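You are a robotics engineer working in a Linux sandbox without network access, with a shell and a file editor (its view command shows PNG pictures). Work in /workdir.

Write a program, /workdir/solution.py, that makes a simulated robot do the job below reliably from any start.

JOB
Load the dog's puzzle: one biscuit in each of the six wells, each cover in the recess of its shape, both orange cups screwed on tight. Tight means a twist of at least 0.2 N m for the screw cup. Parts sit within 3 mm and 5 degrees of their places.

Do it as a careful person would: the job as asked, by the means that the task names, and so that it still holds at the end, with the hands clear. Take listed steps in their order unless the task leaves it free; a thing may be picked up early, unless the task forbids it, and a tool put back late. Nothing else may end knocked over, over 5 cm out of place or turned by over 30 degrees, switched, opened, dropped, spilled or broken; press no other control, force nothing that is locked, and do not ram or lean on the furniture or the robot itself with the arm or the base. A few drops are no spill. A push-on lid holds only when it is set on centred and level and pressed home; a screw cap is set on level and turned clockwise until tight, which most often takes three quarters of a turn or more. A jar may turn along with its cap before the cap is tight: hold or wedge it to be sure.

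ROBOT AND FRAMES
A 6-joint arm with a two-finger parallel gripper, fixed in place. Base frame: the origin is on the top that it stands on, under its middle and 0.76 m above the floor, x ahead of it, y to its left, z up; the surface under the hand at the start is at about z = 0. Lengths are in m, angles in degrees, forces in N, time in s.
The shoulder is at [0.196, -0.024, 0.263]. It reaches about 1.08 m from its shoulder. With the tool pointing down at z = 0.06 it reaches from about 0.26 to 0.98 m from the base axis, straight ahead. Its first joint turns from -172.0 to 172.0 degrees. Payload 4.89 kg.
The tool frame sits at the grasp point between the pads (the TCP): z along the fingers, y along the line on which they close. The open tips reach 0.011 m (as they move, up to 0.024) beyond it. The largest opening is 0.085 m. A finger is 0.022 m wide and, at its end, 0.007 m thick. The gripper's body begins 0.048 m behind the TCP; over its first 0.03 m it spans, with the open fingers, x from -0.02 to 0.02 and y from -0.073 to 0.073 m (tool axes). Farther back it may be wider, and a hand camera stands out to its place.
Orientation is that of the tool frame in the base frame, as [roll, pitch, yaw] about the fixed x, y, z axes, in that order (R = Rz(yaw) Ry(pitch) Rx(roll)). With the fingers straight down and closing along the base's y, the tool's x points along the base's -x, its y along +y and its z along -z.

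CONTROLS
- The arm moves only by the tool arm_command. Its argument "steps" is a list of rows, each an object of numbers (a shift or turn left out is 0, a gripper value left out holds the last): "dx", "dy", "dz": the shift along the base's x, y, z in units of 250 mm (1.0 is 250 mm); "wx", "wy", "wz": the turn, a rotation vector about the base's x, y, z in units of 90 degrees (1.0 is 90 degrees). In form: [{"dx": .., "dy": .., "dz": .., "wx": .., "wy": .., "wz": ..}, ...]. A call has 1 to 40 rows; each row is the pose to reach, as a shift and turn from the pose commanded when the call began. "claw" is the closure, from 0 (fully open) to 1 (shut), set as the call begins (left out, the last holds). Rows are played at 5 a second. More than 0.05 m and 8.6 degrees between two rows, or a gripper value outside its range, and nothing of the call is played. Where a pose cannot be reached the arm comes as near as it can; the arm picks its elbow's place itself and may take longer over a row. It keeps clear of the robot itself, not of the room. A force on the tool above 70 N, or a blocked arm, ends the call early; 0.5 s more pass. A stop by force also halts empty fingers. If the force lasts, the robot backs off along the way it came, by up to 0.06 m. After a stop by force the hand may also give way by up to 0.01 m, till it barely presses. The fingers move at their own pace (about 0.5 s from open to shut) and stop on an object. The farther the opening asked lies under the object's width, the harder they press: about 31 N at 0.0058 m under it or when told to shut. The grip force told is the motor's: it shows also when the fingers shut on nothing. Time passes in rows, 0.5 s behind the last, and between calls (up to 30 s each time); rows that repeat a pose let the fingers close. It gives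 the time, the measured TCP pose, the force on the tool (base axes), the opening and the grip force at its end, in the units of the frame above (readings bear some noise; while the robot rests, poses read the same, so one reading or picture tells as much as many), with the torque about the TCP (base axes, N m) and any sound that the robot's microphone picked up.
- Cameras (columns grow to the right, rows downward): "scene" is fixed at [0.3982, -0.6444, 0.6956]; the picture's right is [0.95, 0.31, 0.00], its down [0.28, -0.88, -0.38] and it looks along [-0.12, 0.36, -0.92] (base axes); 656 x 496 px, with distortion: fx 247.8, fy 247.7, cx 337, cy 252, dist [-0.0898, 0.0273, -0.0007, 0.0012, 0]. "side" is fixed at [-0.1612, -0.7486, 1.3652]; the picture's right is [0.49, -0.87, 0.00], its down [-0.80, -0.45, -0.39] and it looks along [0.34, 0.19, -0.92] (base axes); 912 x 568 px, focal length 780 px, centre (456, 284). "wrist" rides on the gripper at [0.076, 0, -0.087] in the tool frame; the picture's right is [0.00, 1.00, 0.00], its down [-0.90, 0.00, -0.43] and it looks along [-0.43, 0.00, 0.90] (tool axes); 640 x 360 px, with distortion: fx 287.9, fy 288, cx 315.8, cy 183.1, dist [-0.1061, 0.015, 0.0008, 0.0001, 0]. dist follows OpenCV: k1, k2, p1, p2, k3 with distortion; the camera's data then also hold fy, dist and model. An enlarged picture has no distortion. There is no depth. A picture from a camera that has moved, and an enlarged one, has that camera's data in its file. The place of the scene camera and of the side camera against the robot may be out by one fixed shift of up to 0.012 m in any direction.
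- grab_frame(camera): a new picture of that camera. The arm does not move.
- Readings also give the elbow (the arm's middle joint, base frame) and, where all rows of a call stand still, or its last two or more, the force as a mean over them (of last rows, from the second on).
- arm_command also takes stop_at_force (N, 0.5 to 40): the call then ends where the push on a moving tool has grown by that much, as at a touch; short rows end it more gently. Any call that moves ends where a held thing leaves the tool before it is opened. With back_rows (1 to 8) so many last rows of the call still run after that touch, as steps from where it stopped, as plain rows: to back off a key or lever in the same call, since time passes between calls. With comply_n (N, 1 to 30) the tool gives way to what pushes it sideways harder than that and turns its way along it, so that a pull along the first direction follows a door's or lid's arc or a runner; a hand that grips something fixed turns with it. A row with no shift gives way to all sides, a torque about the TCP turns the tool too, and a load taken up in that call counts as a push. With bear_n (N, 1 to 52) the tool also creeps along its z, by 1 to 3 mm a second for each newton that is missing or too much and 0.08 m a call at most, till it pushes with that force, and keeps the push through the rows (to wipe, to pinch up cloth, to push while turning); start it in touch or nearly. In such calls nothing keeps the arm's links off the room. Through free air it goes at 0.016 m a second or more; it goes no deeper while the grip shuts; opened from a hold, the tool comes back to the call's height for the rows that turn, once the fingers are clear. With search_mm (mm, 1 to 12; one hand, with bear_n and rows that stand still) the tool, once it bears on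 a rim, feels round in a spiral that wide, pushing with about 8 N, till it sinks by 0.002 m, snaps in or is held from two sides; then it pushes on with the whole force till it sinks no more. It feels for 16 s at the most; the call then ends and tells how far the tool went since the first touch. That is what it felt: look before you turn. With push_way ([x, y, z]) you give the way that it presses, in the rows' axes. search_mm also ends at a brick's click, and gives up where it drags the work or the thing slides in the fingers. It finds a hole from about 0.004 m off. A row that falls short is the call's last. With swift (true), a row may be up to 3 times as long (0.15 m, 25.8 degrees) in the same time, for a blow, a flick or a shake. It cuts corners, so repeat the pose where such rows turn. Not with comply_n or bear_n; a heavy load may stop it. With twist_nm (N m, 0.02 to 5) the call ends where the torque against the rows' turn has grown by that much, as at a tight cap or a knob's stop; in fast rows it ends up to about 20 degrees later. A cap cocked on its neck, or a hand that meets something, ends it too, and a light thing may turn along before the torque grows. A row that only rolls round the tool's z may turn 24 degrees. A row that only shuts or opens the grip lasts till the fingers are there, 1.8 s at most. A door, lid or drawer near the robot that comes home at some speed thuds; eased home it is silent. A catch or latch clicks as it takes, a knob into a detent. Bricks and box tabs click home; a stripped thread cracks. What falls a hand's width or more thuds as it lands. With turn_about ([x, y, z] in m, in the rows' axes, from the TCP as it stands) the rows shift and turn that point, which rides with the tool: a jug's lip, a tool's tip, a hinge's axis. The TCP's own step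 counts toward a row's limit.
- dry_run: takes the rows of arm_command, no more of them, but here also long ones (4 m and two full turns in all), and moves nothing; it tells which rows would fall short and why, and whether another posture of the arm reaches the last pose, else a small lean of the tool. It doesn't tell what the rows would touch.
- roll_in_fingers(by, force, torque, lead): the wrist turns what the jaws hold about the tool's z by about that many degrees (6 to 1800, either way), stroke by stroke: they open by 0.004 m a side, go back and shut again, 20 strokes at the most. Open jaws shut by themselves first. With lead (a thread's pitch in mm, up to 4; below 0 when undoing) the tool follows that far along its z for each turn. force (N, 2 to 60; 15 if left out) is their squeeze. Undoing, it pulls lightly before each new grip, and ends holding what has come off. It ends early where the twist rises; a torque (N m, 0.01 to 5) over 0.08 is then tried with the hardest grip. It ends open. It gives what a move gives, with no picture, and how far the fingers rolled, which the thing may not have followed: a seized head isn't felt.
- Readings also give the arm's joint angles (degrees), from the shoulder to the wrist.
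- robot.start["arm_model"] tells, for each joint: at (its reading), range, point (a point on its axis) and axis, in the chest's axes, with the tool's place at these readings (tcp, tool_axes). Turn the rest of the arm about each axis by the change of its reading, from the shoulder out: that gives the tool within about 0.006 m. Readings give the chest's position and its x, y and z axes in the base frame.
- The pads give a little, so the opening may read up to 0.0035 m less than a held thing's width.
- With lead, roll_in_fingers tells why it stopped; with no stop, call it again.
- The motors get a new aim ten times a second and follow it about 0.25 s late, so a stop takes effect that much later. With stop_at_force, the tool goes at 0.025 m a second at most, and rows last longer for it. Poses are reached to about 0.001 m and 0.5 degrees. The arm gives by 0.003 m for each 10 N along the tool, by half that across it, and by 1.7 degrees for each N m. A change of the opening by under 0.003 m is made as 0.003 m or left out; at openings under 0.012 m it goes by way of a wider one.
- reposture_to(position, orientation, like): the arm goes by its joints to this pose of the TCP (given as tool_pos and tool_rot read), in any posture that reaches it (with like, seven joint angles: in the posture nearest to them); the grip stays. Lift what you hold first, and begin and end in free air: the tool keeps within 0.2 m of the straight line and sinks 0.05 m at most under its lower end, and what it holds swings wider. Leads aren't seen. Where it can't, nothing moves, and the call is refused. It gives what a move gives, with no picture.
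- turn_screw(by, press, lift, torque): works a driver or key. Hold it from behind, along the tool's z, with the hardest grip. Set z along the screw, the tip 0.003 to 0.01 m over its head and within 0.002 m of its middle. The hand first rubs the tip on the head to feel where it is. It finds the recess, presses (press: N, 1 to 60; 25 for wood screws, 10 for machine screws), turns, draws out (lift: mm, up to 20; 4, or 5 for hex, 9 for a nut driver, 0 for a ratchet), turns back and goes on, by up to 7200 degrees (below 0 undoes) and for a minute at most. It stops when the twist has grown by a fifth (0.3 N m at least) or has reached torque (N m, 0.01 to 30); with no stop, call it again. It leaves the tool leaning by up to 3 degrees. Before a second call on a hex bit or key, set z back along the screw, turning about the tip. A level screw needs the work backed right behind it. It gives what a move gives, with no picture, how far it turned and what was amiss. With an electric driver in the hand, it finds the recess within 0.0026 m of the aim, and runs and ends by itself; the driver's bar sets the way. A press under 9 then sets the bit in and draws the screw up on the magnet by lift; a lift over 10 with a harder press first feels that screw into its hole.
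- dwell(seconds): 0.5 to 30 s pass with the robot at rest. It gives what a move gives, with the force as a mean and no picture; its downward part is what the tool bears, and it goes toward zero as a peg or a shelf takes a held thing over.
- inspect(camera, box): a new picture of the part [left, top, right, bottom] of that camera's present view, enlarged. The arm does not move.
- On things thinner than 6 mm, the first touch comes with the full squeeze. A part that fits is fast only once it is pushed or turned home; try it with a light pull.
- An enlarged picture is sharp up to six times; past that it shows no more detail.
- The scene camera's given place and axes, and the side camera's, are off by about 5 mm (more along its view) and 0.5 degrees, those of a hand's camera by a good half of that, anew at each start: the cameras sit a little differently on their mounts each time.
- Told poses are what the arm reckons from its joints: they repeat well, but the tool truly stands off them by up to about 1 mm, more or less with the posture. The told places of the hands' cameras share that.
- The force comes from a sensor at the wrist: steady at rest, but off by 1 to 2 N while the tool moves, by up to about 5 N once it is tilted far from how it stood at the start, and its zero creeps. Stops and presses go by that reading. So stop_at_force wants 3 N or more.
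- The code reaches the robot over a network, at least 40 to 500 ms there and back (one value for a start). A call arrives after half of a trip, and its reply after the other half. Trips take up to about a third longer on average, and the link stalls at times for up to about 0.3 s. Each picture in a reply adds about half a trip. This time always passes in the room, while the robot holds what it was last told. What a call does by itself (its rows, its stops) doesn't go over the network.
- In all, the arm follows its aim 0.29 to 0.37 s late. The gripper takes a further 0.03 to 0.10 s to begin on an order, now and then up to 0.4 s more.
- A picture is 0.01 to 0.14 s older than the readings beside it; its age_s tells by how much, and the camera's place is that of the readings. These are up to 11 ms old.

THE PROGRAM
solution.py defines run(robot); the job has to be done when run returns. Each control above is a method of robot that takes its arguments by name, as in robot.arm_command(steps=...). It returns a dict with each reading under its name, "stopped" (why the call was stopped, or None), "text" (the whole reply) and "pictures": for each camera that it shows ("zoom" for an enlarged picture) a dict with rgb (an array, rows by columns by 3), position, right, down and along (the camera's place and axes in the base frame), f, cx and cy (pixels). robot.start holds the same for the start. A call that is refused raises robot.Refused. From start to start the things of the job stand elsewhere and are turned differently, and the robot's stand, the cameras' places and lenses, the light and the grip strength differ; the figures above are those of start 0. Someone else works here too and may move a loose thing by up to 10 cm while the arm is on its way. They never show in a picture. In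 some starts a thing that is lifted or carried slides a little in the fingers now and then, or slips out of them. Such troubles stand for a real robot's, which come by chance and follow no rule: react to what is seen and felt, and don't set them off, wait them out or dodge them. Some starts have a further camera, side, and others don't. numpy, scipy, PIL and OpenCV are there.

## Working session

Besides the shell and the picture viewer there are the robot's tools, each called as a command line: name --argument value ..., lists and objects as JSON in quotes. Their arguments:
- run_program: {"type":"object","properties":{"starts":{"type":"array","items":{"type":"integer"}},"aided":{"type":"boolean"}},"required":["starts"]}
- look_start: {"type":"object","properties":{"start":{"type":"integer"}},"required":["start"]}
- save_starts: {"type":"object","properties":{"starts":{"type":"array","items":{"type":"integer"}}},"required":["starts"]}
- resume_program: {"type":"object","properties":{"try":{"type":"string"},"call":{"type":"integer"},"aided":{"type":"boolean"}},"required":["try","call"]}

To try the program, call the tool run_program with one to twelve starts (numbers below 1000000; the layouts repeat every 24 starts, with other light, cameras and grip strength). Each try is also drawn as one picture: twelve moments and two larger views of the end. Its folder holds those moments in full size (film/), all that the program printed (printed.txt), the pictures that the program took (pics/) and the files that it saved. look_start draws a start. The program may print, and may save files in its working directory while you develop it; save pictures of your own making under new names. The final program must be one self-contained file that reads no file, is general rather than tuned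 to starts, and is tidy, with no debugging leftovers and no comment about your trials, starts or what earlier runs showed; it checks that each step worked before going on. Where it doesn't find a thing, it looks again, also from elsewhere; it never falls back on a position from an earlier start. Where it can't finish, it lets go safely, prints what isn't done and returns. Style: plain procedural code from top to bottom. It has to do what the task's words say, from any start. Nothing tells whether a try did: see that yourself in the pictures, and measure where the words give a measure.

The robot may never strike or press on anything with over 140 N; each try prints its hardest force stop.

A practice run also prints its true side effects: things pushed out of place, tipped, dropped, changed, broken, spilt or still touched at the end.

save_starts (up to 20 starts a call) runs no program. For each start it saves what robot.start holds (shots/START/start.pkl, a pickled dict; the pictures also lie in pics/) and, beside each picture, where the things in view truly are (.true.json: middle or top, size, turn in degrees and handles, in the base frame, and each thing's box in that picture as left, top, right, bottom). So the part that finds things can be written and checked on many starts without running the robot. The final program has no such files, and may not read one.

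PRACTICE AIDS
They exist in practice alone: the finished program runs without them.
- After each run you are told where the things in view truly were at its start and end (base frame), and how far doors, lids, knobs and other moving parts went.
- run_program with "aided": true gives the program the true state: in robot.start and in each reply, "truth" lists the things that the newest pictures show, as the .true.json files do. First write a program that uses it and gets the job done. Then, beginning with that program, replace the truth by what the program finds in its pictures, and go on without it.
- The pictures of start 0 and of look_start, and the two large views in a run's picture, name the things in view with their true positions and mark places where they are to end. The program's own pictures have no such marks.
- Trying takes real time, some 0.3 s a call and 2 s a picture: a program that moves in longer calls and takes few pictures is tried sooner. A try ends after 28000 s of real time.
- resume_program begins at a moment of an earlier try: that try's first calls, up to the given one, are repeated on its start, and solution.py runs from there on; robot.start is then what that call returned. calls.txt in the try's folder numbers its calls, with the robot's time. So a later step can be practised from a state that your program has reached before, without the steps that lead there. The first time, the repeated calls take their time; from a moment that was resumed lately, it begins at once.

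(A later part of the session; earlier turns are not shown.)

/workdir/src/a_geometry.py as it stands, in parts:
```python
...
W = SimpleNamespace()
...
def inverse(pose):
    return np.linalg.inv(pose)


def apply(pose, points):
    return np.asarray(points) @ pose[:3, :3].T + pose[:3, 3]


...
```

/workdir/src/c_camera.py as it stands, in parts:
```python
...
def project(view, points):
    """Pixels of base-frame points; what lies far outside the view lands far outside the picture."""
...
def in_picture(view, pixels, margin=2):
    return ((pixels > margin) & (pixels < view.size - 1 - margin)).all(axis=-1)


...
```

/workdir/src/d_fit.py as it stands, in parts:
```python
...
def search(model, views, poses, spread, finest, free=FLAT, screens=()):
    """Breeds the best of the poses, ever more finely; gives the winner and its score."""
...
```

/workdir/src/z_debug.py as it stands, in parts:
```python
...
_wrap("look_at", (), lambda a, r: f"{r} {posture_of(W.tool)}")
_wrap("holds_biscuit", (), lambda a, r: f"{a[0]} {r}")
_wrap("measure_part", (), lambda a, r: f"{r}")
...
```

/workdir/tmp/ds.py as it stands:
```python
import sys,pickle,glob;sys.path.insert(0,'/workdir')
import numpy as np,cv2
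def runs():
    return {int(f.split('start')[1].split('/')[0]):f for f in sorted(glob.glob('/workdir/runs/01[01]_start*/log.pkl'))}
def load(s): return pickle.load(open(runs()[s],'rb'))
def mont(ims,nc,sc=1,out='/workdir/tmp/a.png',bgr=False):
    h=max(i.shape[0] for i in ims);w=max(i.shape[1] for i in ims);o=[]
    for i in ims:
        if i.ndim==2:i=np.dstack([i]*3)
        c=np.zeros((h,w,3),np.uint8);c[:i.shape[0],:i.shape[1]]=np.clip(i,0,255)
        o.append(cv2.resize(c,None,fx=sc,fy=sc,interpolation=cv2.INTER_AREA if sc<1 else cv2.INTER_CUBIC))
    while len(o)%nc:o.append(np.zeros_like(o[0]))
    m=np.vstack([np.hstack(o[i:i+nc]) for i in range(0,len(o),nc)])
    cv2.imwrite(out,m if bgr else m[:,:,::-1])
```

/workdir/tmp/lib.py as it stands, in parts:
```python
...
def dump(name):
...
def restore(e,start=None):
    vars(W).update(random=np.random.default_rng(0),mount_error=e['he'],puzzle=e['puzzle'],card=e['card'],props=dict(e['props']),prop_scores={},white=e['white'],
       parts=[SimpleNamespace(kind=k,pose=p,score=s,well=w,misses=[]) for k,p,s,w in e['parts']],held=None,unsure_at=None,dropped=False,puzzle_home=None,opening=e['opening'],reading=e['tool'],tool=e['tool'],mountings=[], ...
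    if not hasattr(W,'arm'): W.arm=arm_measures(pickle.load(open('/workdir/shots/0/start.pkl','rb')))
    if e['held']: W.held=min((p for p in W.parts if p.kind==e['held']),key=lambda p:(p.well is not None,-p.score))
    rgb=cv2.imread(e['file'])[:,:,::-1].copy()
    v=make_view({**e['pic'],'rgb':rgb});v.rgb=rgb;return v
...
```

run_program --starts '[48,49,53,54,59,65]' --aided true

```text
start 48: the program ran to its end; ended at 1767 s after 894 calls; force stops 0; side effects: dog biscuit1 broken; picture: runs/030_start48/film.png
truly, at the start (base frame, m): dog puzzle middle [0.329, -0.508, 0.024], turned -85.0 degrees; bone biscuit middle [0.331, -0.182, 0.016], turned 133.0 degrees; bone biscuit middle [0.204, -0.285, 0.006], turned -162.0 degrees; bone biscuit middle [0.41, -0.092, 0.016], turned -1.0 degrees; bone biscuit middle [0.229, -0.089, 0.011], turned -92.0 degrees; bone biscuit middle [0.232, -0.166, 0.015], turned 57.0 degrees; bone biscuit middle [0.285, -0.239, 0.016], turned 74.0 degrees; square cover middle [0.298, -0.925, 0.026], turned -90.0 degrees; pentagon cover middle [0.323, -0.714, 0.026], turned -8.0 degrees; round cover middle [0.319, -0.802, 0.026], turned -172.0 degrees; hexagon cover middle [0.402, -0.925, 0.026], turned -90.0 degrees; screw cup middle [0.208, -0.767, 0.012], turned -128.0 degrees; screw cup middle [0.402, -0.825, 0.022], turned -90.0 degrees; biscuit board middle [0.335, -0.196, 0.005], turned -91.0 degrees; leaflet middle [0.597, -0.479, 0.133], turned -88.0 degrees
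truly, at the end (base frame, m): dog puzzle middle [0.329, -0.508, 0.024], turned -85.0 degrees; bone biscuit middle [0.335, -0.348, 0.011], turned 2.0 degrees; bone biscuit middle [0.29, -0.591, 0.027], turned -61.0 degrees; bone biscuit middle [0.373, -0.505, 0.015], turned -21.0 degrees; bone biscuit middle [0.365, -0.42, 0.015], turned -55.0 degrees; bone biscuit middle [0.284, -0.513, 0.015], turned 122.0 degrees; bone biscuit middle [0.381, -0.592, 0.015], turned 52.0 degrees; square cover middle [0.366, -0.417, 0.045], turned -85.0 degrees; pentagon cover middle [0.381, -0.589, 0.045], turned -13.0 degrees; round cover middle [0.319, -0.802, 0.026], turned -172.0 degrees; hexagon cover middle [0.298, -0.67, 0.032], turned -144.0 degrees; screw cup middle [0.373, -0.505, 0.054], turned -86.0 degrees; screw cup middle [0.284, -0.512, 0.054], turned -85.0 degrees; leaflet middle [0.597, -0.479, 0.133], turned -88.0 degrees; biscuit board middle [0.335, -0.196, 0.005], turned -91.0 degrees; cover board middle [0.35, -0.825, 0.005], turned -90.0 degrees
At the pentagon well: (test) dropped biscuit.
At the pentagon well: (test) dropped biscuit.
At the hexagon well: (test) dropped biscuit.
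At the hexagon well: (test) dropped biscuit.
At the near neck well: (test) dropped biscuit.
At the near neck well: (test) dropped biscuit.
At the square well: the biscuit slipped out of the fingers.
At the square well: (test) dropped biscuit.
At the round well: no loose biscuit was found.
At the round well: no loose biscuit was found.
At the pentagon well: (test) dropped pentagon.
At the pentagon well: (test) dropped pentagon.
At the hexagon well: (test) dropped hexagon.
At the hexagon well: no loose hexagon was found.
At the near neck well: (test) dropped cup.
At the far neck well: (test) dropped cup.
At the far neck well: (test) dropped cup.
At the far neck well: the cup is no longer where it was.
Not done: the biscuit of the round well.
Not done: the cover of the round well.
Not done: the cover of the hexagon well.

start 49: the program ran to its end; ended at 2214 s after 1076 calls; force stops 0; side effects: none; picture: runs/030_start49/film.png
truly, at the start (base frame, m): dog puzzle middle [0.513, -0.367, 0.024], turned 1.0 degrees; bone biscuit middle [0.11, -0.329, 0.016], turned 96.0 degrees; bone biscuit middle [0.117, -0.415, 0.016], turned 132.0 degrees; bone biscuit middle [0.326, -0.491, 0.006], turned -80.0 degrees; bone biscuit middle [0.187, -0.464, 0.012], turned 114.0 degrees; bone biscuit middle [0.165, -0.307, 0.016], turned -40.0 degrees; bone biscuit middle [0.27, -0.493, 0.006], turned 21.0 degrees; square cover middle [0.925, -0.402, 0.026], turned 0.0 degrees; pentagon cover middle [0.737, -0.305, 0.026], turned -44.0 degrees; round cover middle [0.825, -0.402, 0.026], turned 0.0 degrees; hexagon cover middle [0.925, -0.298, 0.026], turned 0.0 degrees; screw cup middle [0.732, -0.45, 0.022], turned 137.0 degrees; screw cup middle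 [0.825, -0.298, 0.022], turned 0.0 degrees; leaflet middle [0.492, -0.104, 0.133], turned -5.0 degrees; pepper mill middle [0.523, 0.094, 0.09], turned 103.0 degrees; pillar candle middle [0.609, 0.069, 0.067], turned 1.0 degrees
truly, at the end (base frame, m): dog puzzle middle [0.511, -0.366, 0.024], turned 1.0 degrees; bone biscuit middle [0.424, -0.412, 0.015], turned -99.0 degrees; bone biscuit middle [0.599, -0.319, 0.027], turned -171.0 degrees; bone biscuit middle [0.511, -0.321, 0.015], turned -57.0 degrees; bone biscuit middle [0.365, -0.45, 0.011], turned 99.0 degrees; bone biscuit middle [0.6, -0.319, 0.015], turned 154.0 degrees; bone biscuit middle [0.601, -0.41, 0.015], turned 34.0 degrees; square cover middle [0.925, -0.402, 0.026], turned 0.0 degrees; pentagon cover middle [0.602, -0.318, 0.049], turned -71.0 degrees; round cover middle [0.425, -0.413, 0.045], turned -10.0 degrees; hexagon cover middle [0.6, -0.409, 0.045], turned 61.0 degrees; screw cup middle [0.51, -0.321, 0.054], turned 121.0 degrees; screw cup middle [0.688, -0.355, 0.022], turned -178.0 degrees; leaflet middle [0.49, -0.102, 0.133], turned -6.0 degrees
At the pentagon well: (test) dropped biscuit.
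At the pentagon well: there is no clear way to take the biscuit.
At the pentagon well: (test) dropped biscuit.
At the pentagon well: the biscuit does not lie in its well.
At the pentagon well: there is no clear way to take the biscuit.
At the pentagon well: (test) dropped biscuit.
At the near neck well: (test) dropped biscuit.
At the near neck well: no loose biscuit was found.
At the square well: no loose biscuit was found.
At the near neck well: no loose biscuit was found.
At the square well: no loose biscuit was found.
At the pentagon well: (test) dropped pentagon.
At the pentagon well: the cover does not sit down in its recess.
At the pentagon well: (test) dropped pentagon.
At the pentagon well: (test) dropped pentagon.
At the pentagon well: the cover does not sit down in its recess.
At the pentagon well: (test) dropped pentagon.
At the pentagon well: (test) dropped pentagon.
At the hexagon well: (test) dropped hexagon.
At the hexagon well: (test) dropped hexagon.
At the far neck well: (test) dropped cup.
At the far neck well: (test) dropped cup.
Not done: the biscuit of the square well.
Not done: the cover of the square well.
Not done: the cover of the pentagon well.
Not done: the biscuit of the near neck well.
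Not done: the cup of the near neck well.

start 53: the program ran to its end; ended at 1488 s after 906 calls; force stops 0; side effects: none; picture: runs/030_start53/film.png
truly, at the start (base frame, m): dog puzzle middle [0.256, -0.508, 0.024], turned 155.0 degrees; bone biscuit middle [0.247, -0.084, 0.016], turned 38.0 degrees; bone biscuit middle [0.224, -0.151, 0.012], turned -47.0 degrees; bone biscuit middle [0.413, -0.085, 0.016], turned 14.0 degrees; bone biscuit middle [0.223, -0.228, 0.012], turned -170.0 degrees; bone biscuit middle [0.381, -0.163, 0.016], turned 131.0 degrees; bone biscuit middle [0.325, -0.264, 0.016], turned 59.0 degrees; square cover middle [0.202, -0.807, 0.016], turned -42.0 degrees; pentagon cover middle [0.405, -0.725, 0.026], turned -90.0 degrees; round cover middle [0.298, -0.825, 0.026], turned -90.0 degrees; hexagon cover middle [0.402, -0.925, 0.026], turned -90.0 degrees; screw cup middle [0.314, -0.744, 0.022], turned 8.0 degrees; screw cup middle [0.402, -0.825, 0.022], turned -90.0 degrees; leaflet middle [0.615, -0.476, 0.133], turned -93.0 degrees; biscuit board middle [0.338, -0.18, 0.005], turned -90.0 degrees; pepper mill middle [0.785, -0.52, 0.09], turned 10.0 degrees
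truly, at the end (base frame, m): dog puzzle middle [0.256, -0.508, 0.024], turned 155.0 degrees; bone biscuit middle [0.357, -0.502, 0.02], turned 178.0 degrees; bone biscuit middle [0.276, -0.465, 0.015], turned -80.0 degrees; bone biscuit middle [0.317, -0.588, 0.015], turned -10.0 degrees; bone biscuit middle [0.198, -0.429, 0.015], turned -140.0 degrees; bone biscuit middle [0.242, -0.548, 0.02], turned 98.0 degrees; bone biscuit middle [0.157, -0.511, 0.015], turned 40.0 degrees; square cover middle [0.316, -0.586, 0.045], turned -25.0 degrees; pentagon cover middle [0.169, -0.612, 0.029], turned -93.0 degrees; round cover middle [0.354, -0.504, 0.046], turned -74.0 degrees; hexagon cover middle [0.196, -0.43, 0.045], turned -85.0 degrees; screw cup middle [0.234, -0.618, 0.029], turned 154.0 degrees; screw cup middle [0.275, -0.467, 0.054], turned -85.0 degrees; cover board middle [0.35, -0.825, 0.005], turned -90.0 degrees
At the square well: (test) dropped biscuit.
At the square well: (test) dropped biscuit.
At the far neck well: (test) dropped biscuit.
At the near neck well: (test) dropped biscuit.
At the near neck well: (test) dropped biscuit.
At the hexagon well: (test) dropped biscuit.
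At the hexagon well: (test) dropped biscuit.
At the square well: (test) dropped square.
At the square well: (test) dropped square.
At the pentagon well: (test) dropped pentagon.
At the pentagon well: no loose pentagon was found.
At the round well: (test) dropped round.
At the round well: the round would not go into its place.
At the round well: (test) dropped round.
At the round well: (test) dropped round.
At the hexagon well: (test) dropped hexagon.
At the hexagon well: (test) dropped hexagon.
At the near neck well: (test) dropped cup.
At the near neck well: (test) dropped cup.
At the far neck well: no loose cup was found.
Not done: the cover of the pentagon well.
Not done: the cup of the far neck well.

start 54: the program ran to its end; ended at 1535 s after 947 calls; force stops 0; side effects: none; picture: runs/030_start54/film.png
truly, at the start (base frame, m): dog puzzle middle [0.58, 0.156, 0.024], turned 45.0 degrees; bone biscuit middle [0.297, -0.106, 0.016], turned 91.0 degrees; bone biscuit middle [0.445, -0.115, 0.016], turned -27.0 degrees; bone biscuit middle [0.285, -0.174, 0.012], turned 52.0 degrees; bone biscuit middle [0.501, -0.109, 0.006], turned 134.0 degrees; bone biscuit middle [0.351, -0.158, 0.016], turned 85.0 degrees; bone biscuit middle [0.539, -0.071, 0.006], turned 16.0 degrees; square cover middle [0.709, 0.469, 0.021], turned -43.0 degrees; pentagon cover middle [0.645, 0.384, 0.023], turned -44.0 degrees; round cover middle [0.847, 0.212, 0.016], turned 69.0 degrees; hexagon cover middle [0.829, 0.479, 0.026], turned 45.0 degrees; screw cup middle [0.813, 0.311, 0.022], turned -5.0 degrees; screw cup middle [0.759, 0.408, 0.022], turned 45.0 degrees; leaflet middle [0.379, 0.281, 0.133], turned 44.0 degrees; pepper mill middle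 [0.272, 0.463, 0.09], turned 145.0 degrees; pillar candle middle [0.334, 0.525, 0.067], turned 45.0 degrees
truly, at the end (base frame, m): dog puzzle middle [0.579, 0.154, 0.024], turned 45.0 degrees; bone biscuit middle [0.549, 0.062, 0.02], turned 150.0 degrees; bone biscuit middle [0.673, 0.184, 0.015], turned -169.0 degrees; bone biscuit middle [0.484, 0.124, 0.015], turned 166.0 degrees; bone biscuit middle [0.548, 0.186, 0.015], turned -42.0 degrees; bone biscuit middle [0.608, 0.119, 0.02], turned 154.0 degrees; bone biscuit middle [0.61, 0.248, 0.015], turned 46.0 degrees; square cover middle [0.485, 0.124, 0.045], turned -45.0 degrees; pentagon cover middle [0.612, 0.248, 0.045], turned -99.0 degrees; round cover middle [0.699, 0.079, 0.017], turned 40.0 degrees; hexagon cover middle [0.673, 0.185, 0.045], turned 46.0 degrees; screw cup middle [0.723, 0.28, 0.022], turned -99.0 degrees; screw cup middle [0.547, 0.186, 0.054], turned 45.0 degrees; leaflet middle [0.377, 0.282, 0.133], turned 44.0 degrees
At the pentagon well: (test) dropped biscuit.
At the pentagon well: (test) dropped biscuit.
At the pentagon well: the biscuit slipped out of the fingers.
At the pentagon well: (test) dropped biscuit.
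At the pentagon well: (test) dropped biscuit.
At the hexagon well: (test) dropped biscuit.
At the hexagon well: (test) dropped biscuit.
At the far neck well: (test) dropped biscuit.
At the far neck well: the biscuit is no longer where it was.
At the far neck well: (test) dropped biscuit.
At the square well: (test) dropped biscuit.
At the square well: (test) dropped biscuit.
At the square well: (test) dropped square.
At the square well: (test) dropped square.
At the pentagon well: (test) dropped pentagon.
At the pentagon well: (test) dropped pentagon.
At the pentagon well: the pentagon is no longer where it was.
At the pentagon well: the pentagon is no longer where it was.
At the round well: (test) dropped round.
At the round well: (test) dropped round.
At the round well: no loose round was found.
At the far neck well: (test) dropped cup.
At the far neck well: (test) dropped cup.
At the near neck well: the cup is no longer where it was.
At the near neck well: the cup is no longer where it was.
At the near neck well: the cup is no longer where it was.
At the near neck well: the cup is no longer where it was.
At the near neck well: the cup is no longer where it was.
At the near neck well: the cup is no longer where it was.
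At the near neck well: the cup is no longer where it was.
Not done: the cover of the round well.
Not done: the cup of the near neck well.

start 59: the program ran to its end; ended at 1938 s after 873 calls; force stops 0; side effects: none; picture: runs/030_start59/film.png
truly, at the start (base frame, m): dog puzzle middle [0.58, 0.156, 0.024], turned 45.0 degrees; bone biscuit middle [0.368, -0.205, 0.014], turned 126.0 degrees; bone biscuit middle [0.581, -0.045, 0.006], turned -31.0 degrees; bone biscuit middle [0.275, -0.201, 0.006], turned 80.0 degrees; bone biscuit middle [0.356, -0.037, 0.016], turned 63.0 degrees; bone biscuit middle [0.392, 0.023, 0.016], turned 57.0 degrees; bone biscuit middle [0.46, -0.001, 0.016], turned 81.0 degrees; square cover middle [0.903, 0.405, 0.026], turned 45.0 degrees; pentagon cover middle [0.651, 0.386, 0.024], turned -148.0 degrees; round cover middle [0.816, 0.195, 0.016], turned 104.0 degrees; hexagon cover middle [0.829, 0.479, 0.026], turned 45.0 degrees; screw cup middle [0.738, 0.317, 0.022], turned 57.0 degrees; screw cup middle [0.759, 0.408, 0.022], turned 45.0 degrees; biscuit board middle [0.364, -0.06, 0.005], turned 45.0 degrees
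truly, at the end (base frame, m): dog puzzle middle [0.58, 0.155, 0.024], turned 45.0 degrees; bone biscuit middle [0.548, 0.187, 0.015], turned -77.0 degrees; bone biscuit middle [0.61, 0.25, 0.015], turned 17.0 degrees; bone biscuit middle [0.611, 0.124, 0.015], turned 125.0 degrees; bone biscuit middle [0.673, 0.185, 0.015], turned 138.0 degrees; bone biscuit middle [0.565, 0.067, 0.03], turned 3.0 degrees; bone biscuit middle [0.545, 0.059, 0.015], turned -64.0 degrees; square cover middle [0.903, 0.405, 0.026], turned 45.0 degrees; pentagon cover middle [0.61, 0.246, 0.045], turned -171.0 degrees; round cover middle [0.701, 0.042, 0.016], turned -7.0 degrees; hexagon cover middle [0.719, 0.241, 0.041], turned 45.0 degrees; screw cup middle [0.548, 0.187, 0.054], turned 45.0 degrees; screw cup middle [0.612, 0.124, 0.054], turned 15.0 degrees; leaflet middle [0.382, 0.346, 0.133], turned 44.0 degrees; cover board middle [0.795, 0.371, 0.005], turned 45.0 degrees; biscuit board middle [0.364, -0.06, 0.005], turned 45.0 degrees
At the hexagon well: (test) dropped biscuit.
At the hexagon well: (test) dropped biscuit.
At the pentagon well: (test) dropped biscuit.
At the pentagon well: (test) dropped biscuit.
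At the near neck well: (test) dropped biscuit.
At the near neck well: (test) dropped biscuit.
At the far neck well: (test) dropped biscuit.
At the far neck well: (test) dropped biscuit.
At the square well: no loose biscuit was found.
At the square well: no loose biscuit was found.
At the round well: (test) dropped round.
At the round well: no loose round was found.
At the hexagon well: (test) dropped hexagon.
At the hexagon well: no loose hexagon was found.
At the near neck well: (test) dropped cup.
At the near neck well: (test) dropped cup.
Not done: the biscuit of the square well.
Not done: the cover of the square well.
Not done: the cover of the round well.
Not done: the cover of the hexagon well.

start 65: the program ran to its end; ended at 1660 s after 875 calls; force stops 0; side effects: none; picture: runs/030_start65/film.png
truly, at the start (base frame, m): dog puzzle middle [0.552, -0.173, 0.024], turned 42.0 degrees; bone biscuit middle [0.359, 0.161, 0.016], turned -9.0 degrees; bone biscuit middle [0.384, 0.304, 0.006], turned 122.0 degrees; bone biscuit middle [0.283, 0.224, 0.006], turned 127.0 degrees; bone biscuit middle [0.343, 0.004, 0.014], turned -79.0 degrees; bone biscuit middle [0.407, 0.071, 0.016], turned 160.0 degrees; bone biscuit middle [0.412, -0.099, 0.006], turned -125.0 degrees; square cover middle [0.724, -0.404, 0.021], turned 24.0 degrees; pentagon cover middle [0.806, -0.213, 0.026], turned -44.0 degrees; round cover middle [0.802, -0.36, 0.026], turned -44.0 degrees; hexagon cover middle [0.946, -0.356, 0.026], turned -44.0 degrees; screw cup middle [0.621, -0.33, 0.012], turned -53.0 degrees; screw cup middle [0.727, -0.249, 0.022], turned 49.0 degrees; biscuit board middle [0.4, 0.095, 0.005], turned -45.0 degrees; leaflet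 middle [0.758, 0.103, 0.133], turned -40.0 degrees
truly, at the end (base frame, m): dog puzzle middle [0.55, -0.173, 0.024], turned 41.0 degrees; bone biscuit middle [0.647, -0.149, 0.015], turned -17.0 degrees; bone biscuit middle [0.58, -0.207, 0.015], turned 125.0 degrees; bone biscuit middle [0.56, -0.04, 0.042], turned 47.0 degrees; bone biscuit middle [0.587, -0.081, 0.015], turned -46.0 degrees; bone biscuit middle [0.514, -0.265, 0.015], turned 130.0 degrees; bone biscuit middle [0.456, -0.197, 0.015], turned -133.0 degrees; square cover middle [0.455, -0.197, 0.045], turned 41.0 degrees; pentagon cover middle [0.589, -0.078, 0.045], turned -31.0 degrees; round cover middle [0.514, -0.265, 0.045], turned -53.0 degrees; hexagon cover middle [0.646, -0.149, 0.045], turned -19.0 degrees; screw cup middle [0.58, -0.207, 0.054], turned -49.0 degrees; screw cup middle [0.727, -0.249, 0.022], turned 49.0 degrees; cover board middle [0.839, -0.323, 0.005], turned -44.0 degrees; leaflet middle [0.758, 0.103, 0.133], turned -40.0 degrees; biscuit board middle [0.4, 0.095, 0.005], turned -45.0 degrees
At the round well: (test) dropped biscuit.
At the round well: (test) dropped biscuit.
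At the round well: there is no clear way to take the biscuit.
At the round well: there is no clear way to take the biscuit.
At the hexagon well: (test) dropped biscuit.
At the hexagon well: (test) dropped biscuit.
At the hexagon well: the biscuit is no longer where it was.
At the near neck well: (test) dropped biscuit.
At the near neck well: there is no clear way to take the biscuit.
At the near neck well: there is no clear way to take the biscuit.
At the near neck well: (test) dropped biscuit.
At the pentagon well: (test) dropped biscuit.
At the pentagon well: (test) dropped biscuit.
At the far neck well: no loose biscuit was found.
At the far neck well: no loose biscuit was found.
At the square well: (test) dropped square.
At the square well: (test) dropped square.
At the pentagon well: (test) dropped pentagon.
At the pentagon well: (test) dropped pentagon.
At the round well: (test) dropped round.
At the round well: (test) dropped round.
At the hexagon well: (test) dropped hexagon.
At the hexagon well: (test) dropped hexagon.
At the near neck well: (test) dropped cup.
At the near neck well: (test) dropped cup.
Not done: the biscuit of the far neck well.
Not done: the cup of the far neck well.
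```

```bash
cd /workdir/tmp; cat > d8.py <<'E'
from lib import *
import re
NAME={'biscuit':'bone biscuit','cup':'screw cup'}
for d in sorted(glob.glob(f'/workdir/runs/{sys.argv[1]}_*')):
    D=pickle.load(open(d+'/dump.pkl','rb')); L=open(d+'/log.txt').read().split('\n'); print(os.path.basename(d))
    for i,l in enumerate(L):
        if 'DROP' in l:
            k=l.split()[1]; n=int(next(re.search(r'#(\d+)',x) for x in L[i:] if re.search(r'\[\d+s #',x)).group(1))
            at=np.array([float(x) for x in l.split('<')[1].split()[:3]])/1e3
            before=[t for e in D if e['n']<n for t in (e['truth'] or []) if t['name']==NAME.get(k,k+' cover')]
            res=None
            for e in [e for e in D if e['n']>n][:8]:
                T=[t for t in e['truth'] if t['name']==NAME.get(k,k+' cover') and not any(np.linalg.norm(np.array(t['centre'])-b['centre'])<.003 for b in before[-60:])]
                if T: res=min(T,key=lambda t:np.linalg.norm(np.array(t['centre'])-at)); pz=e['puzzle']; break
            if res:
                q=apply(inverse(pz),res['centre'])*1e3
                onp=abs(q[0])<160 and abs(q[1])<118
                if res['tilt']>20 or onp or len(sys.argv)>2: print('  #',n,k,'in puzzle frame',q.round(),'tilt',res['tilt'],'z',res['foot_top_z'],'moved',round(np.linalg.norm((res['centre']-at)[:2])*1e3))
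            else: print('  #',n,k,'?',l.split('>')[1])
    print('  drops',sum('DROP' in l for l in L))
E
python d8.py 030
```

```text
030_start48
  # 65 biscuit in puzzle frame [-121.   59.   42.] tilt 0 z [0.036, 0.048] moved 1
  # 140 biscuit in puzzle frame [ 80. -46.  29.] tilt 90 z [0.009, 0.05] moved 16
  # 227 biscuit in puzzle frame [-238. -118.    6.] tilt 180 z [0.0, 0.012] moved 40
  # 249 biscuit in puzzle frame [-62. -74.  42.] tilt 180 z [0.036, 0.048] moved 1
  # 324 biscuit in puzzle frame [-93.  36.  27.] tilt 38 z [0.008, 0.045] moved 25
  # 644 pentagon in puzzle frame [103.  35.  52.] tilt 0 z [0.036, 0.067] moved 4
  # 687 hexagon in puzzle frame [158. -45.  32.] tilt 69 z [-0.014, 0.077] moved 23
  drops 13
030_start49
  # 85 biscuit in puzzle frame [96. 44. 26.] tilt 145 z [0.009, 0.043] moved 29
  # 126 biscuit in puzzle frame [-93. -55.  30.] tilt 68 z [0.007, 0.053] moved 29
  # 207 biscuit in puzzle frame [50. 10. 42.] tilt 0 z [0.036, 0.048] moved 2
  # 305 biscuit in puzzle frame [-147.  -82.   11.] tilt 90 z [0.0, 0.022] moved 21
  # 786 pentagon ?  <88.1 45.1 47.7 y72.0 t0.3
  # 811 pentagon ?  <88.5 45.1 54.8 y143.9 t0.0
  # 885 pentagon ?  <87.9 45.0 61.2 y144.3 t0.3
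  # 910 pentagon ?  <88.1 45.1 54.0 y-0.1 t0.0
  # 1033 cup in puzzle frame [178.   7.  23.] tilt 180 z [0.01, 0.033] moved 72
  drops 13
030_start53
  # 42 biscuit in puzzle frame [-99. -40.  29.] tilt 90 z [0.006, 0.051] moved 35
  # 115 biscuit in puzzle frame [-27.  -4.  42.] tilt 0 z [0.036, 0.048] moved 1
  # 220 biscuit in puzzle frame [  50. -187.   10.] tilt 29 z [0.0, 0.021] moved 23
  # 245 biscuit in puzzle frame [  69. -186.   14.] tilt 155 z [0.0, 0.029] moved 30
  # 302 biscuit in puzzle frame [ 148. -191.    6.] tilt 180 z [0.0, 0.012] moved 31
  # 324 biscuit in puzzle frame [ 120. -137.    6.] tilt 180 z [0.0, 0.012] moved 4
  # 371 square in puzzle frame [-88.  62.  49.] tilt 11 z [0.029, 0.07] moved 7
  # 396 square in puzzle frame [-87.  47.  45.] tilt 0 z [0.029, 0.06] moved 2
  # 446 pentagon in puzzle frame [ 32. 129.  30.] tilt 41 z [-0.009, 0.068] moved 49
  # 537 round in puzzle frame [-115.   21.   63.] tilt 27 z [0.034, 0.092] moved 2
  # 627 round in puzzle frame [-103.   -7.   53.] tilt 2 z [0.035, 0.07] moved 4
  # 649 round in puzzle frame [-82. -43.  55.] tilt 24 z [0.024, 0.086] moved 6
  # 708 hexagon in puzzle frame [ 88. -45.  45.] tilt 0 z [0.029, 0.06] moved 0
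  # 737 hexagon in puzzle frame [ 83. -44.  76.] tilt 3 z [0.059, 0.094] moved 5
  # 809 cup in puzzle frame [-26. 110.  29.] tilt 90 z [-0.004, 0.062] moved 76
  drops 17
030_start54
  # 94 biscuit in puzzle frame [-85. -44.  21.] tilt 90 z [0.009, 0.031] moved 14
  # 137 biscuit in puzzle frame [ -6. -46.  21.] tilt 90 z [0.009, 0.031] moved 12
  # 159 biscuit in puzzle frame [-51. -76.  43.] tilt 0 z [0.036, 0.048] moved 3
  # 232 biscuit in puzzle frame [ -80. -147.    6.] tilt 180 z [0.0, 0.012] moved 46
  # 421 biscuit in puzzle frame [-416.  -24.   16.] tilt 180 z [0.01, 0.022] moved 20
  # 443 biscuit in puzzle frame [-345.  -43.   16.] tilt 180 z [0.01, 0.022] moved 1
  # 544 square in puzzle frame [-46.  33.  59.] tilt 15 z [0.036, 0.081] moved 15
  # 593 pentagon in puzzle frame [132.  71.  52.] tilt 0 z [0.036, 0.067] moved 3
  # 615 pentagon in puzzle frame [89. 43. 45.] tilt 0 z [0.029, 0.06] moved 2
  # 695 round in puzzle frame [  30. -138.   17.] tilt 134 z [-0.019, 0.053] moved 35
  # 830 cup in puzzle frame [190. -12.  23.] tilt 180 z [0.01, 0.033] moved 56
  drops 18
030_start59
  # 44 biscuit in puzzle frame [-83. -56.  28.] tilt 48 z [0.009, 0.047] moved 24
  # 66 biscuit in puzzle frame [-18. -71.  51.] tilt 28 z [0.036, 0.066] moved 7
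  # 120 biscuit in puzzle frame [-94. -42.  28.] tilt 132 z [0.007, 0.049] moved 26
  # 142 biscuit in puzzle frame [53.  4. 42.] tilt 0 z [0.036, 0.048] moved 2
  # 215 biscuit in puzzle frame [-133. -141.    6.] tilt 180 z [0.0, 0.012] moved 58
  # 269 biscuit in puzzle frame [-188. -107.    6.] tilt 180 z [0.0, 0.012] moved 57
  # 298 biscuit in puzzle frame [-1. 45. 15.] tilt 0 z [0.009, 0.021] moved 25
  # 573 round in puzzle frame [   4. -165.   16.] tilt 180 z [0.0, 0.031] moved 73
  # 691 hexagon in puzzle frame [157. -38.  42.] tilt 38 z [0.009, 0.074] moved 1
  # 828 cup in puzzle frame [ 22. -43.  55.] tilt 16 z [0.033, 0.077] moved 4
  # 849 cup in puzzle frame [ 26. -44.  55.] tilt 16 z [0.033, 0.077] moved 8
  drops 12
030_start65
  # 64 biscuit in puzzle frame [-87.  44.  15.] tilt 0 z [0.009, 0.021] moved 19
  # 270 biscuit in puzzle frame [197. 133.   6.] tilt 180 z [0.0, 0.012] moved 58
  # 326 biscuit in puzzle frame [ 97. 114.   7.] tilt 0 z [0.0, 0.012] moved 8
  # 348 biscuit in puzzle frame [95. 94. 43.] tilt 0 z [0.036, 0.048] moved 2
  # 593 square in puzzle frame [-74. -46.  52.] tilt 0 z [0.036, 0.067] moved 1
  # 658 pentagon in puzzle frame [101.  26.  52.] tilt 0 z [0.036, 0.067] moved 5
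  # 722 round in puzzle frame [-71. -86.  52.] tilt 0 z [0.036, 0.067] moved 1
  drops 18
```

```bash
cd /workdir/tmp; cat > d9.py <<'E'
import glob,re,os,numpy as np
n=0
for d in sorted(glob.glob('/workdir/runs/0*')):
    if not os.path.exists(d+'/log.txt') or os.path.basename(d)<'015': continue
    L=open(d+'/log.txt').read().split('\n'); n+=1
    for i,l in enumerate(L):
        if 'held thing left' in l or ('slipped' in l and not any('held thing left' in x for x in L[i-2:i])):
            ap=next(x for x in L[i::-1] if 'approach (' in x); so=next(x for x in L[i::-1] if 'set_opening' in x); tk=next(x for x in L[i::-1] if re.search(r'\[\d+s #',x))
            g=np.array([float(x) for x in ap.split('<')[1].split()[:3]])
            m=re.search(r'tool_pos: \[(.*?)\]',l)
            p=np.array([float(x) for x in m.group(1).split(',')])*1e3 if m else None
            print(os.path.basename(d),ap.split('(')[1].split(',')[0],so.strip(),'|',tk.strip(),'|',re.search(r'#\d+',l).group(0) if m else l.strip(),re.search(r'row \d+',l).group(0) if m else '', None if p is None else (round(np.linalg.norm((p-g)[:2])),round(p[2]-g[2])))
print(n)
E
python d9.py
```

```text
015_start75 waist FAILED set_opening the hand met something hard | [136s #83] slide_puzzle <438.2 123.5 0.3 y136.4 t0.0> | #91 row 5 (400, 54)
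015_start75 waist FAILED set_opening the hand met something hard | [164s #102] slide_puzzle <420.4 140.4 0.1 y132.1 t0.0> | #110 row 5 (396, 54)
015_start75 waist FAILED set_opening the hand met something hard | [178s #110] slide_puzzle <420.2 140.7 0.1 y132.2 t0.0> | #121 row 5 (392, 53)
015_start75 waist FAILED set_opening the hand met something hard | [194s #121] slide_puzzle <430.1 127.9 -0.0 y130.1 t0.0> | #132 row 5 (389, 54)
015_start75 waist FAILED set_opening the hand met something hard | [344s #224] slide_puzzle <426.4 112.6 0.1 y125.2 t0.4> | #232 row 5 (330, 54)
015_start75 cup set_opening 0.0470 -> 0.05 16.6N | [975s #613] slide_puzzle <368.2 73.5 0.3 y141.4 t0.0> | #621 row 30 (230, 21)
016_start77 waist set_opening 0.0207 -> 0.0209 0.0N | [301s #231] survey [ 223.5 -149.9    0.4] 0.2 | #251 row 5 (0, 0)
017_start76 waist set_opening 0.0110 -> 0.0128 4.4N | [201s #108] line_up fn | #110 row 12 (187, 68)
017_start82 waist set_opening 0.0530 -> 0.0536 0.0N | [203s #114] survey [ 136.4 -271.9   10. ] 0.2 | #125 row 5 (0, 0)
017_start88 waist set_opening 0.0180 -> 0.0207 6.4N | [335s #211] line_up fn | #213 row 13 (198, 56)
017_start98 waist set_opening 0.0188 -> 0.0189 0.1N | [139s #82] survey [1051.8 -241.5    0. ] 0.2 | #104 row 5 (1, 2)
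018_start102 ends set_opening 0.0383 -> 0.04 5.5N | [314s #171] survey [ 296.  -106.6   10. ] 0.2 | #183 row 6 (7, 45)
018_start103 waist set_opening 0.0139 -> 0.0184 12.5N | [767s #402] survey [  44.5 -409.    -1.9] 0.2 | #417 row 3 (6, 21)
018_start107 waist set_opening 0.0162 -> 0.0196 10.7N | [718s #394] survey [ 274.  -202.     0.2] 0.2 | #406 row 3 (5, 22)
018_start97 ends set_opening 0.0383 -> 0.04 4.1N | [280s #156] line_up fn | #158 row 13 (218, 55)
020_start123 corners set_opening 0.0530 -> 0.0536 0.1N | [333s #170] survey [116.8 167.6   0. ] 0.2 | #181 row 5 (1, 1)
029_start156 knob set_opening 0.0120 -> 0.0173 13.9N | [591s #333] line_up fn | #335 row 5 (68, 57)
029_start162 ends set_opening 0.0375 -> 0.04 8.5N | [111s #49] line_up fn | #51 row 15 (204, 54)
029_start162 ends set_opening 0.0375 -> 0.04 10.6N | [308s #164] line_up fn | #166 row 19 (160, 59)
030_start48 ends set_opening 0.0375 -> 0.04 6.0N | [466s #300] line_up fn | #302 row 4 (34, 59)
030_start54 ends set_opening 0.0375 -> 0.0399 6.4N | [218s #113] line_up fn | #115 row 20 (315, 56)
73
```

```bash
cd /workdir/tmp; cat > d10.py <<'E'
from lib import *
ims=[]
for run,n,at in (('48',140,(80,-46)),('48',324,(-93,36)),('49',85,(96,44)),('49',126,(-93,-55)),('53',42,(-99,-40)),('59',44,(-83,-56)),('59',120,(-94,-42)),('54',94,(-85,-44)),('54',137,(-6,-46)),('65',348,(95,94)),('49',305,(-147,-82))):
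    D=dump('030_start'+run); got=0
    for e in D:
        if e['n']>n and 'file' in e and e['stack'][-1] in('holds_biscuit','take','survey'):
            v=restore(e); p=apply(W.puzzle,[at[0]/1e3,at[1]/1e3,.03]); q=project(v,p)
            if in_picture(v,q,60) and (got==0 or 'zoom' in e['file']):
                r=int(v.focal[0]*.045/np.linalg.norm(p-v.camera[:3,3])); im=cv2.getRectSubPix(v.rgb,(2*r,2*r),tuple(map(float,q))); im=cv2.resize(im,(260,260))
                cv2.putText(im,f"{run} {e['n']} {e['stack'][-1][:5]}",(5,20),0,0.6,(255,255,0),2); ims.append(im); got+=1
                if got==3: break
    ims+=[np.zeros((260,260,3),np.uint8)]*(3-got)
mont(ims,6,1.0)
E
python d10.py
```

```text
(no output)
```

View /workdir/tmp/a.png

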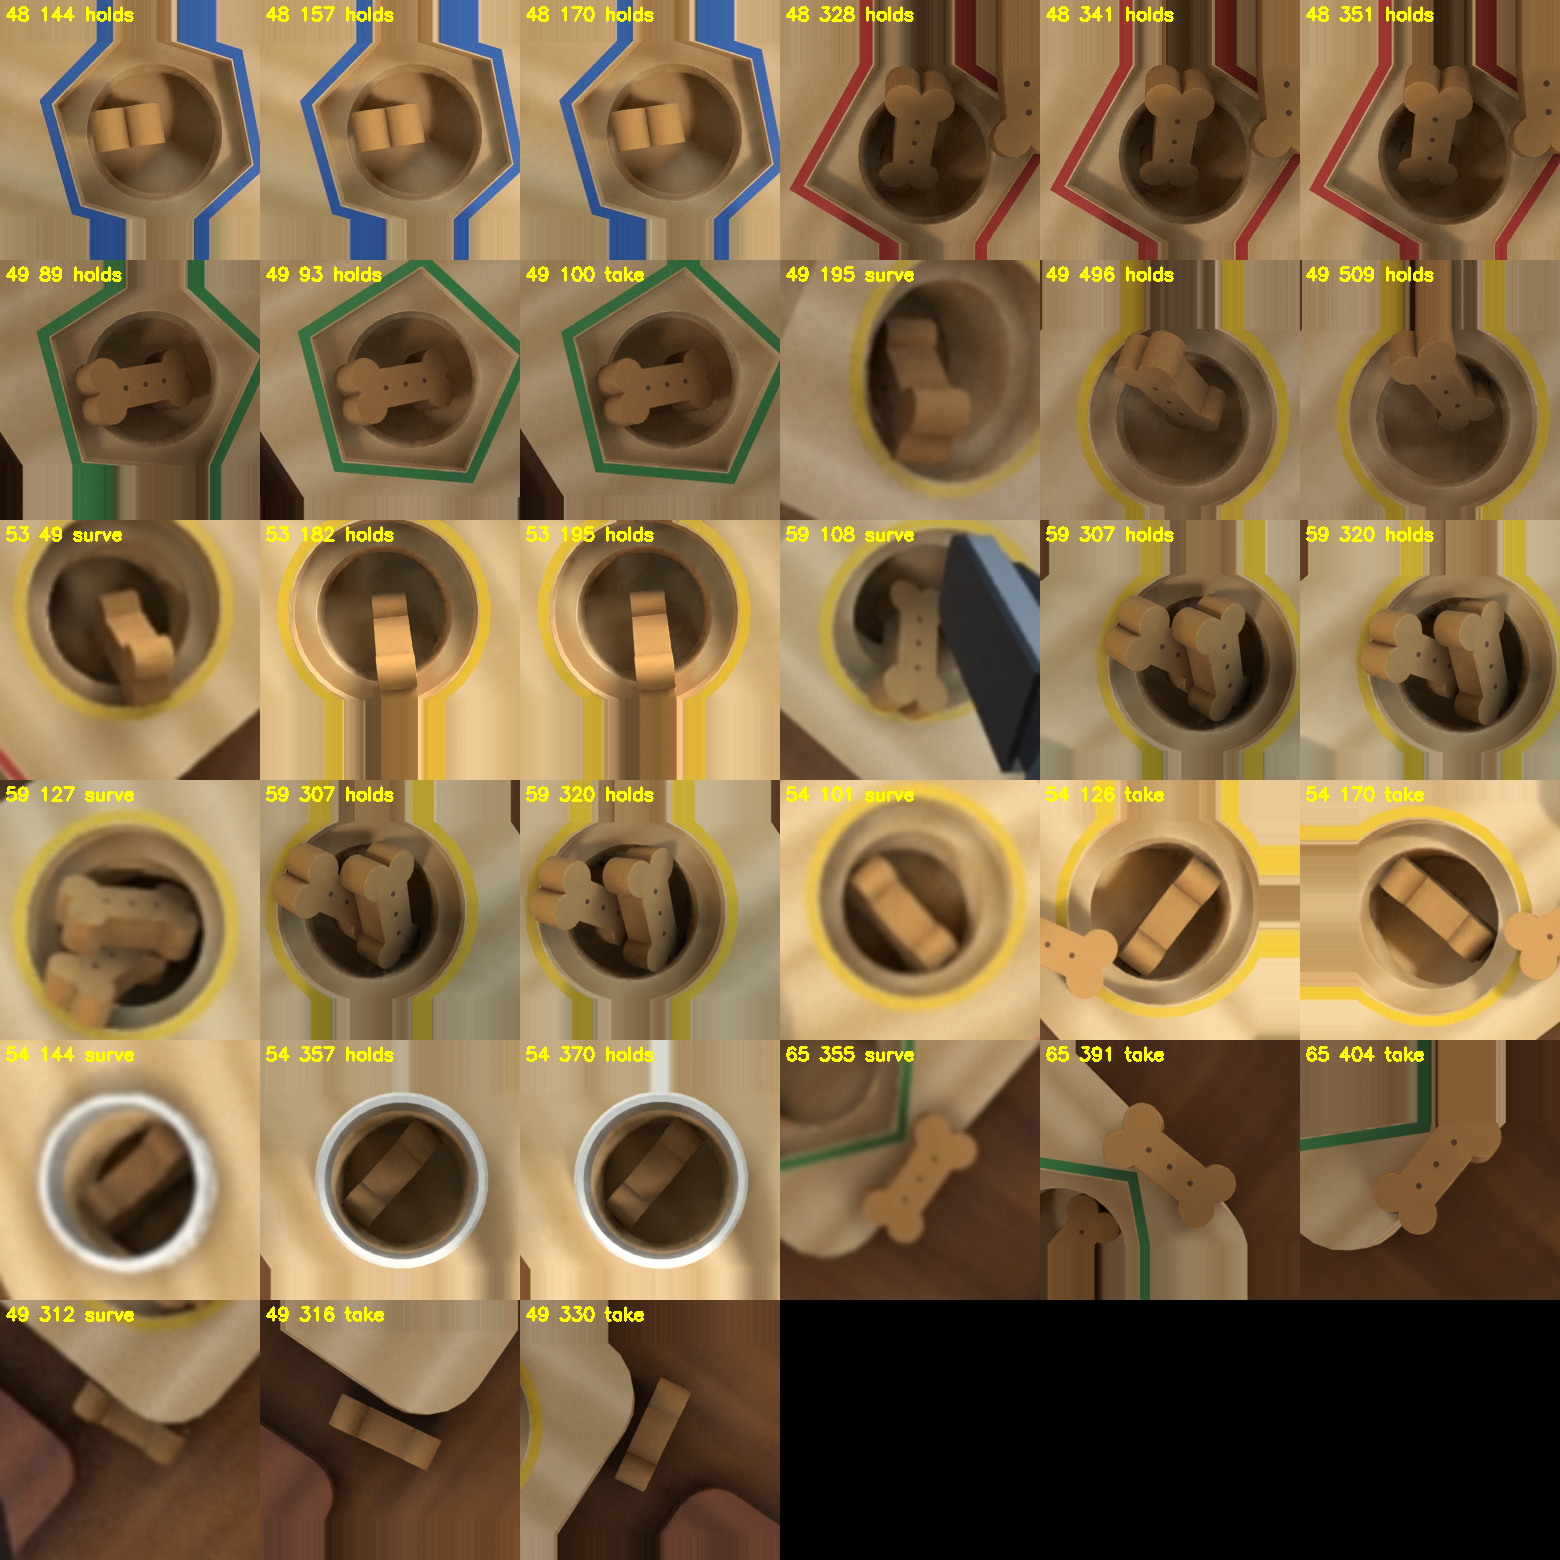

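```bash
cd /workdir; awk '/#140\]/,/#175\]/' runs/030_start48/log.txt | grep -vE 'refine puzzle|note_parts' | cut -c1-170 | head -48; grep -n '!!' runs/030_start48/log.txt | cut -c1-250; echo; awk '/#35[0-9]\]/,/#41[0-9]\]/' runs/030_start65/log.txt | grep -vE 'refine puzzle' | cut -c1-170 | grep -A9 -E 'survey \[ 5[56]' | head -40
```

```text
 [244s #140] load_biscuit hexagon
   look_at True [-90.7   0.6   0.1   5.7  13.9  67.4]
   search sunk biscuit (v144) (<294.5 -597.0 8.9 y32.0 t0.0>,0.2845)
   refine sunk biscuit (<294.4 -596.9 8.9 y32.2 t0.0>,0.4853)
   [248s #144] survey [ 291.6 -599.6    8.9] 0.2
    look_at True [-90.8   0.6   0.1   5.7  13.9  67.4]
    -> survey True
  holds_biscuit hexagon True
  feel_to True goal <293.1 -598.3 42.1 y34.8 t0.0> at <292.8 -600.6 69.8 y34.8 t0.4> F [1.4, 0.6, 4.3]
  bear [0.2897, -0.6017, 0.071] 34.8 [0.05, 0.07, -0.01] [1.35, 0.07, 2.38] 
   look_at True [-90.8   0.6   0.1   5.7  13.9  67.4]
   search sunk biscuit (v157) (<294.3 -596.6 9.0 y34.3 t0.0>,0.269)
   refine sunk biscuit (<294.2 -596.5 9.0 y32.1 t0.0>,0.5)
   [265s #157] survey [ 291.8 -599.4    9. ] 0.2
    look_at True [-90.8   0.6   0.1   5.7  13.9  67.4]
    -> survey True
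  holds_biscuit hexagon True
  feel_to True goal <293.1 -598.0 42.2 y34.8 t0.0> at <293.4 -600.7 69.2 y34.9 t0.6> F [0.9, 0.1, 4.7]
  bear [0.2904, -0.6024, 0.0701] 34.9 [0.03, 0.05, -0.01] [1.19, 0.41, 3.29] 
   look_at True [-90.8   0.6   0.1   5.7  13.9  67.4]
   search sunk biscuit (v170) (<289.5 -599.6 9.0 y32.5 t0.0>,0.2603)
   refine sunk biscuit (<289.8 -599.0 9.0 y32.3 t0.0>,0.4706)
   [282s #170] survey [ 291.7 -599.5    9. ] 0.2
    look_at True [-90.8   0.6   0.1   5.7  13.9  67.4]
    -> survey True
  holds_biscuit hexagon True
 [285s #173] load_biscuit far neck
   look_at True [-81.7   0.6   0.1   6.1  13.7  65.6]
  holds_biscuit far neck False
  [289s #177] take biscuit
   [289s #177] survey [ 292.  -599.2    0. ] 0.28
    look_at True [-90.7   0.6   0.2   5.7  13.9  67.4]
    -> survey True
   [292s #180] survey [410.6 -90.8  10. ] 0.2
    look_at True [-52.6   0.3   0.1   9.4  11.8  50.9]
    -> survey True
    search biscuit (v184) (<410.5 -92.0 9.4 y178.9 t1.9>,0.7981)
    refine biscuit (<410.9 -91.8 10.0 y178.8 t0.1>,0.8235)
    search biscuit (v184) (<410.9 -91.8 10.0 y178.8 t0.0>,0.8009)
    refine biscuit (<410.9 -91.8 10.0 y178.8 t0.0>,0.8235)
    refine biscuit (<410.9 -91.8 10.0 y178.8 t0.0>,0.8235)
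   measure_part True
   approach (ends,<410.9 -91.8 37.6 y88.8 t0.0>) [-36.4   0.3   0.    0.    0.   54.9]
    search biscuit (v184,v187) (<411.3 -91.5 10.0 y178.8 t1.7>,0.6321)
    refine biscuit (<411.2 -91.7 9.9 y178.8 t0.7>,0.9032)
    search biscuit (v184,v187) (<411.2 -91.8 10.0 y178.9 t0.0>,0.6426)
    refine biscuit (<411.2 -91.8 10.0 y178.8 t0.0>,0.9032)
    refine biscuit (<411.7 -91.7 10.0 y178.8 t0.0>,0.8235)
431:   !! #302 arm_command tool_pos: [0.2588, -0.1062, 0.0905] mean force: [0.75, -1.54, -1.83] moment: [0.19, 0.22, -0.1] opening: 0.0371 grasp_force: 0.0 stopped in row 4: the held thing left the tool; the commanded pose is now the measured one
851:  !! #585 arm_command tool_pos: [0.3675, -0.4179, 0.0734] mean force: [0.39, -0.49, 7.18] moment: [-0.04, -0.03, -0.02] opening: 0.0173 grasp_force: 13.2 the tool went since the first touch: [-0.0005, -0.0025, -0.0055]

   [656s #397] survey [ 550.7 -172.7    0. ] 0.36
    look_at True [-21.7   0.5   0.3  -0.6 -15.  -92.4]
    note_parts cup(733,-253 0.80) cup(619,-330 0.77) pen(810,-218 0.73) rou(808,-366 0.62) bis(560,-19 0.58) hex(950,-355 0.78) squ(723,-402 0.73)
    -> survey True
   [662s #400] survey [560.2 -19.4   0.4] 0.2
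    look_at True [ -4.6   0.5   0.1  -0.6 -15.  -92.4]
    note_parts cup(733,-253 0.80) hex(950,-355 0.78) cup(619,-330 0.77) squ(723,-402 0.73) pen(810,-218 0.73) rou(808,-366 0.62)
    -> survey True
    search biscuit (v404) (<565.7 -16.7 3.6 y54.3 t54.3>,0.1171)
    refine biscuit (<565.8 -16.3 3.4 y54.9 t54.9>,0.1324)
```

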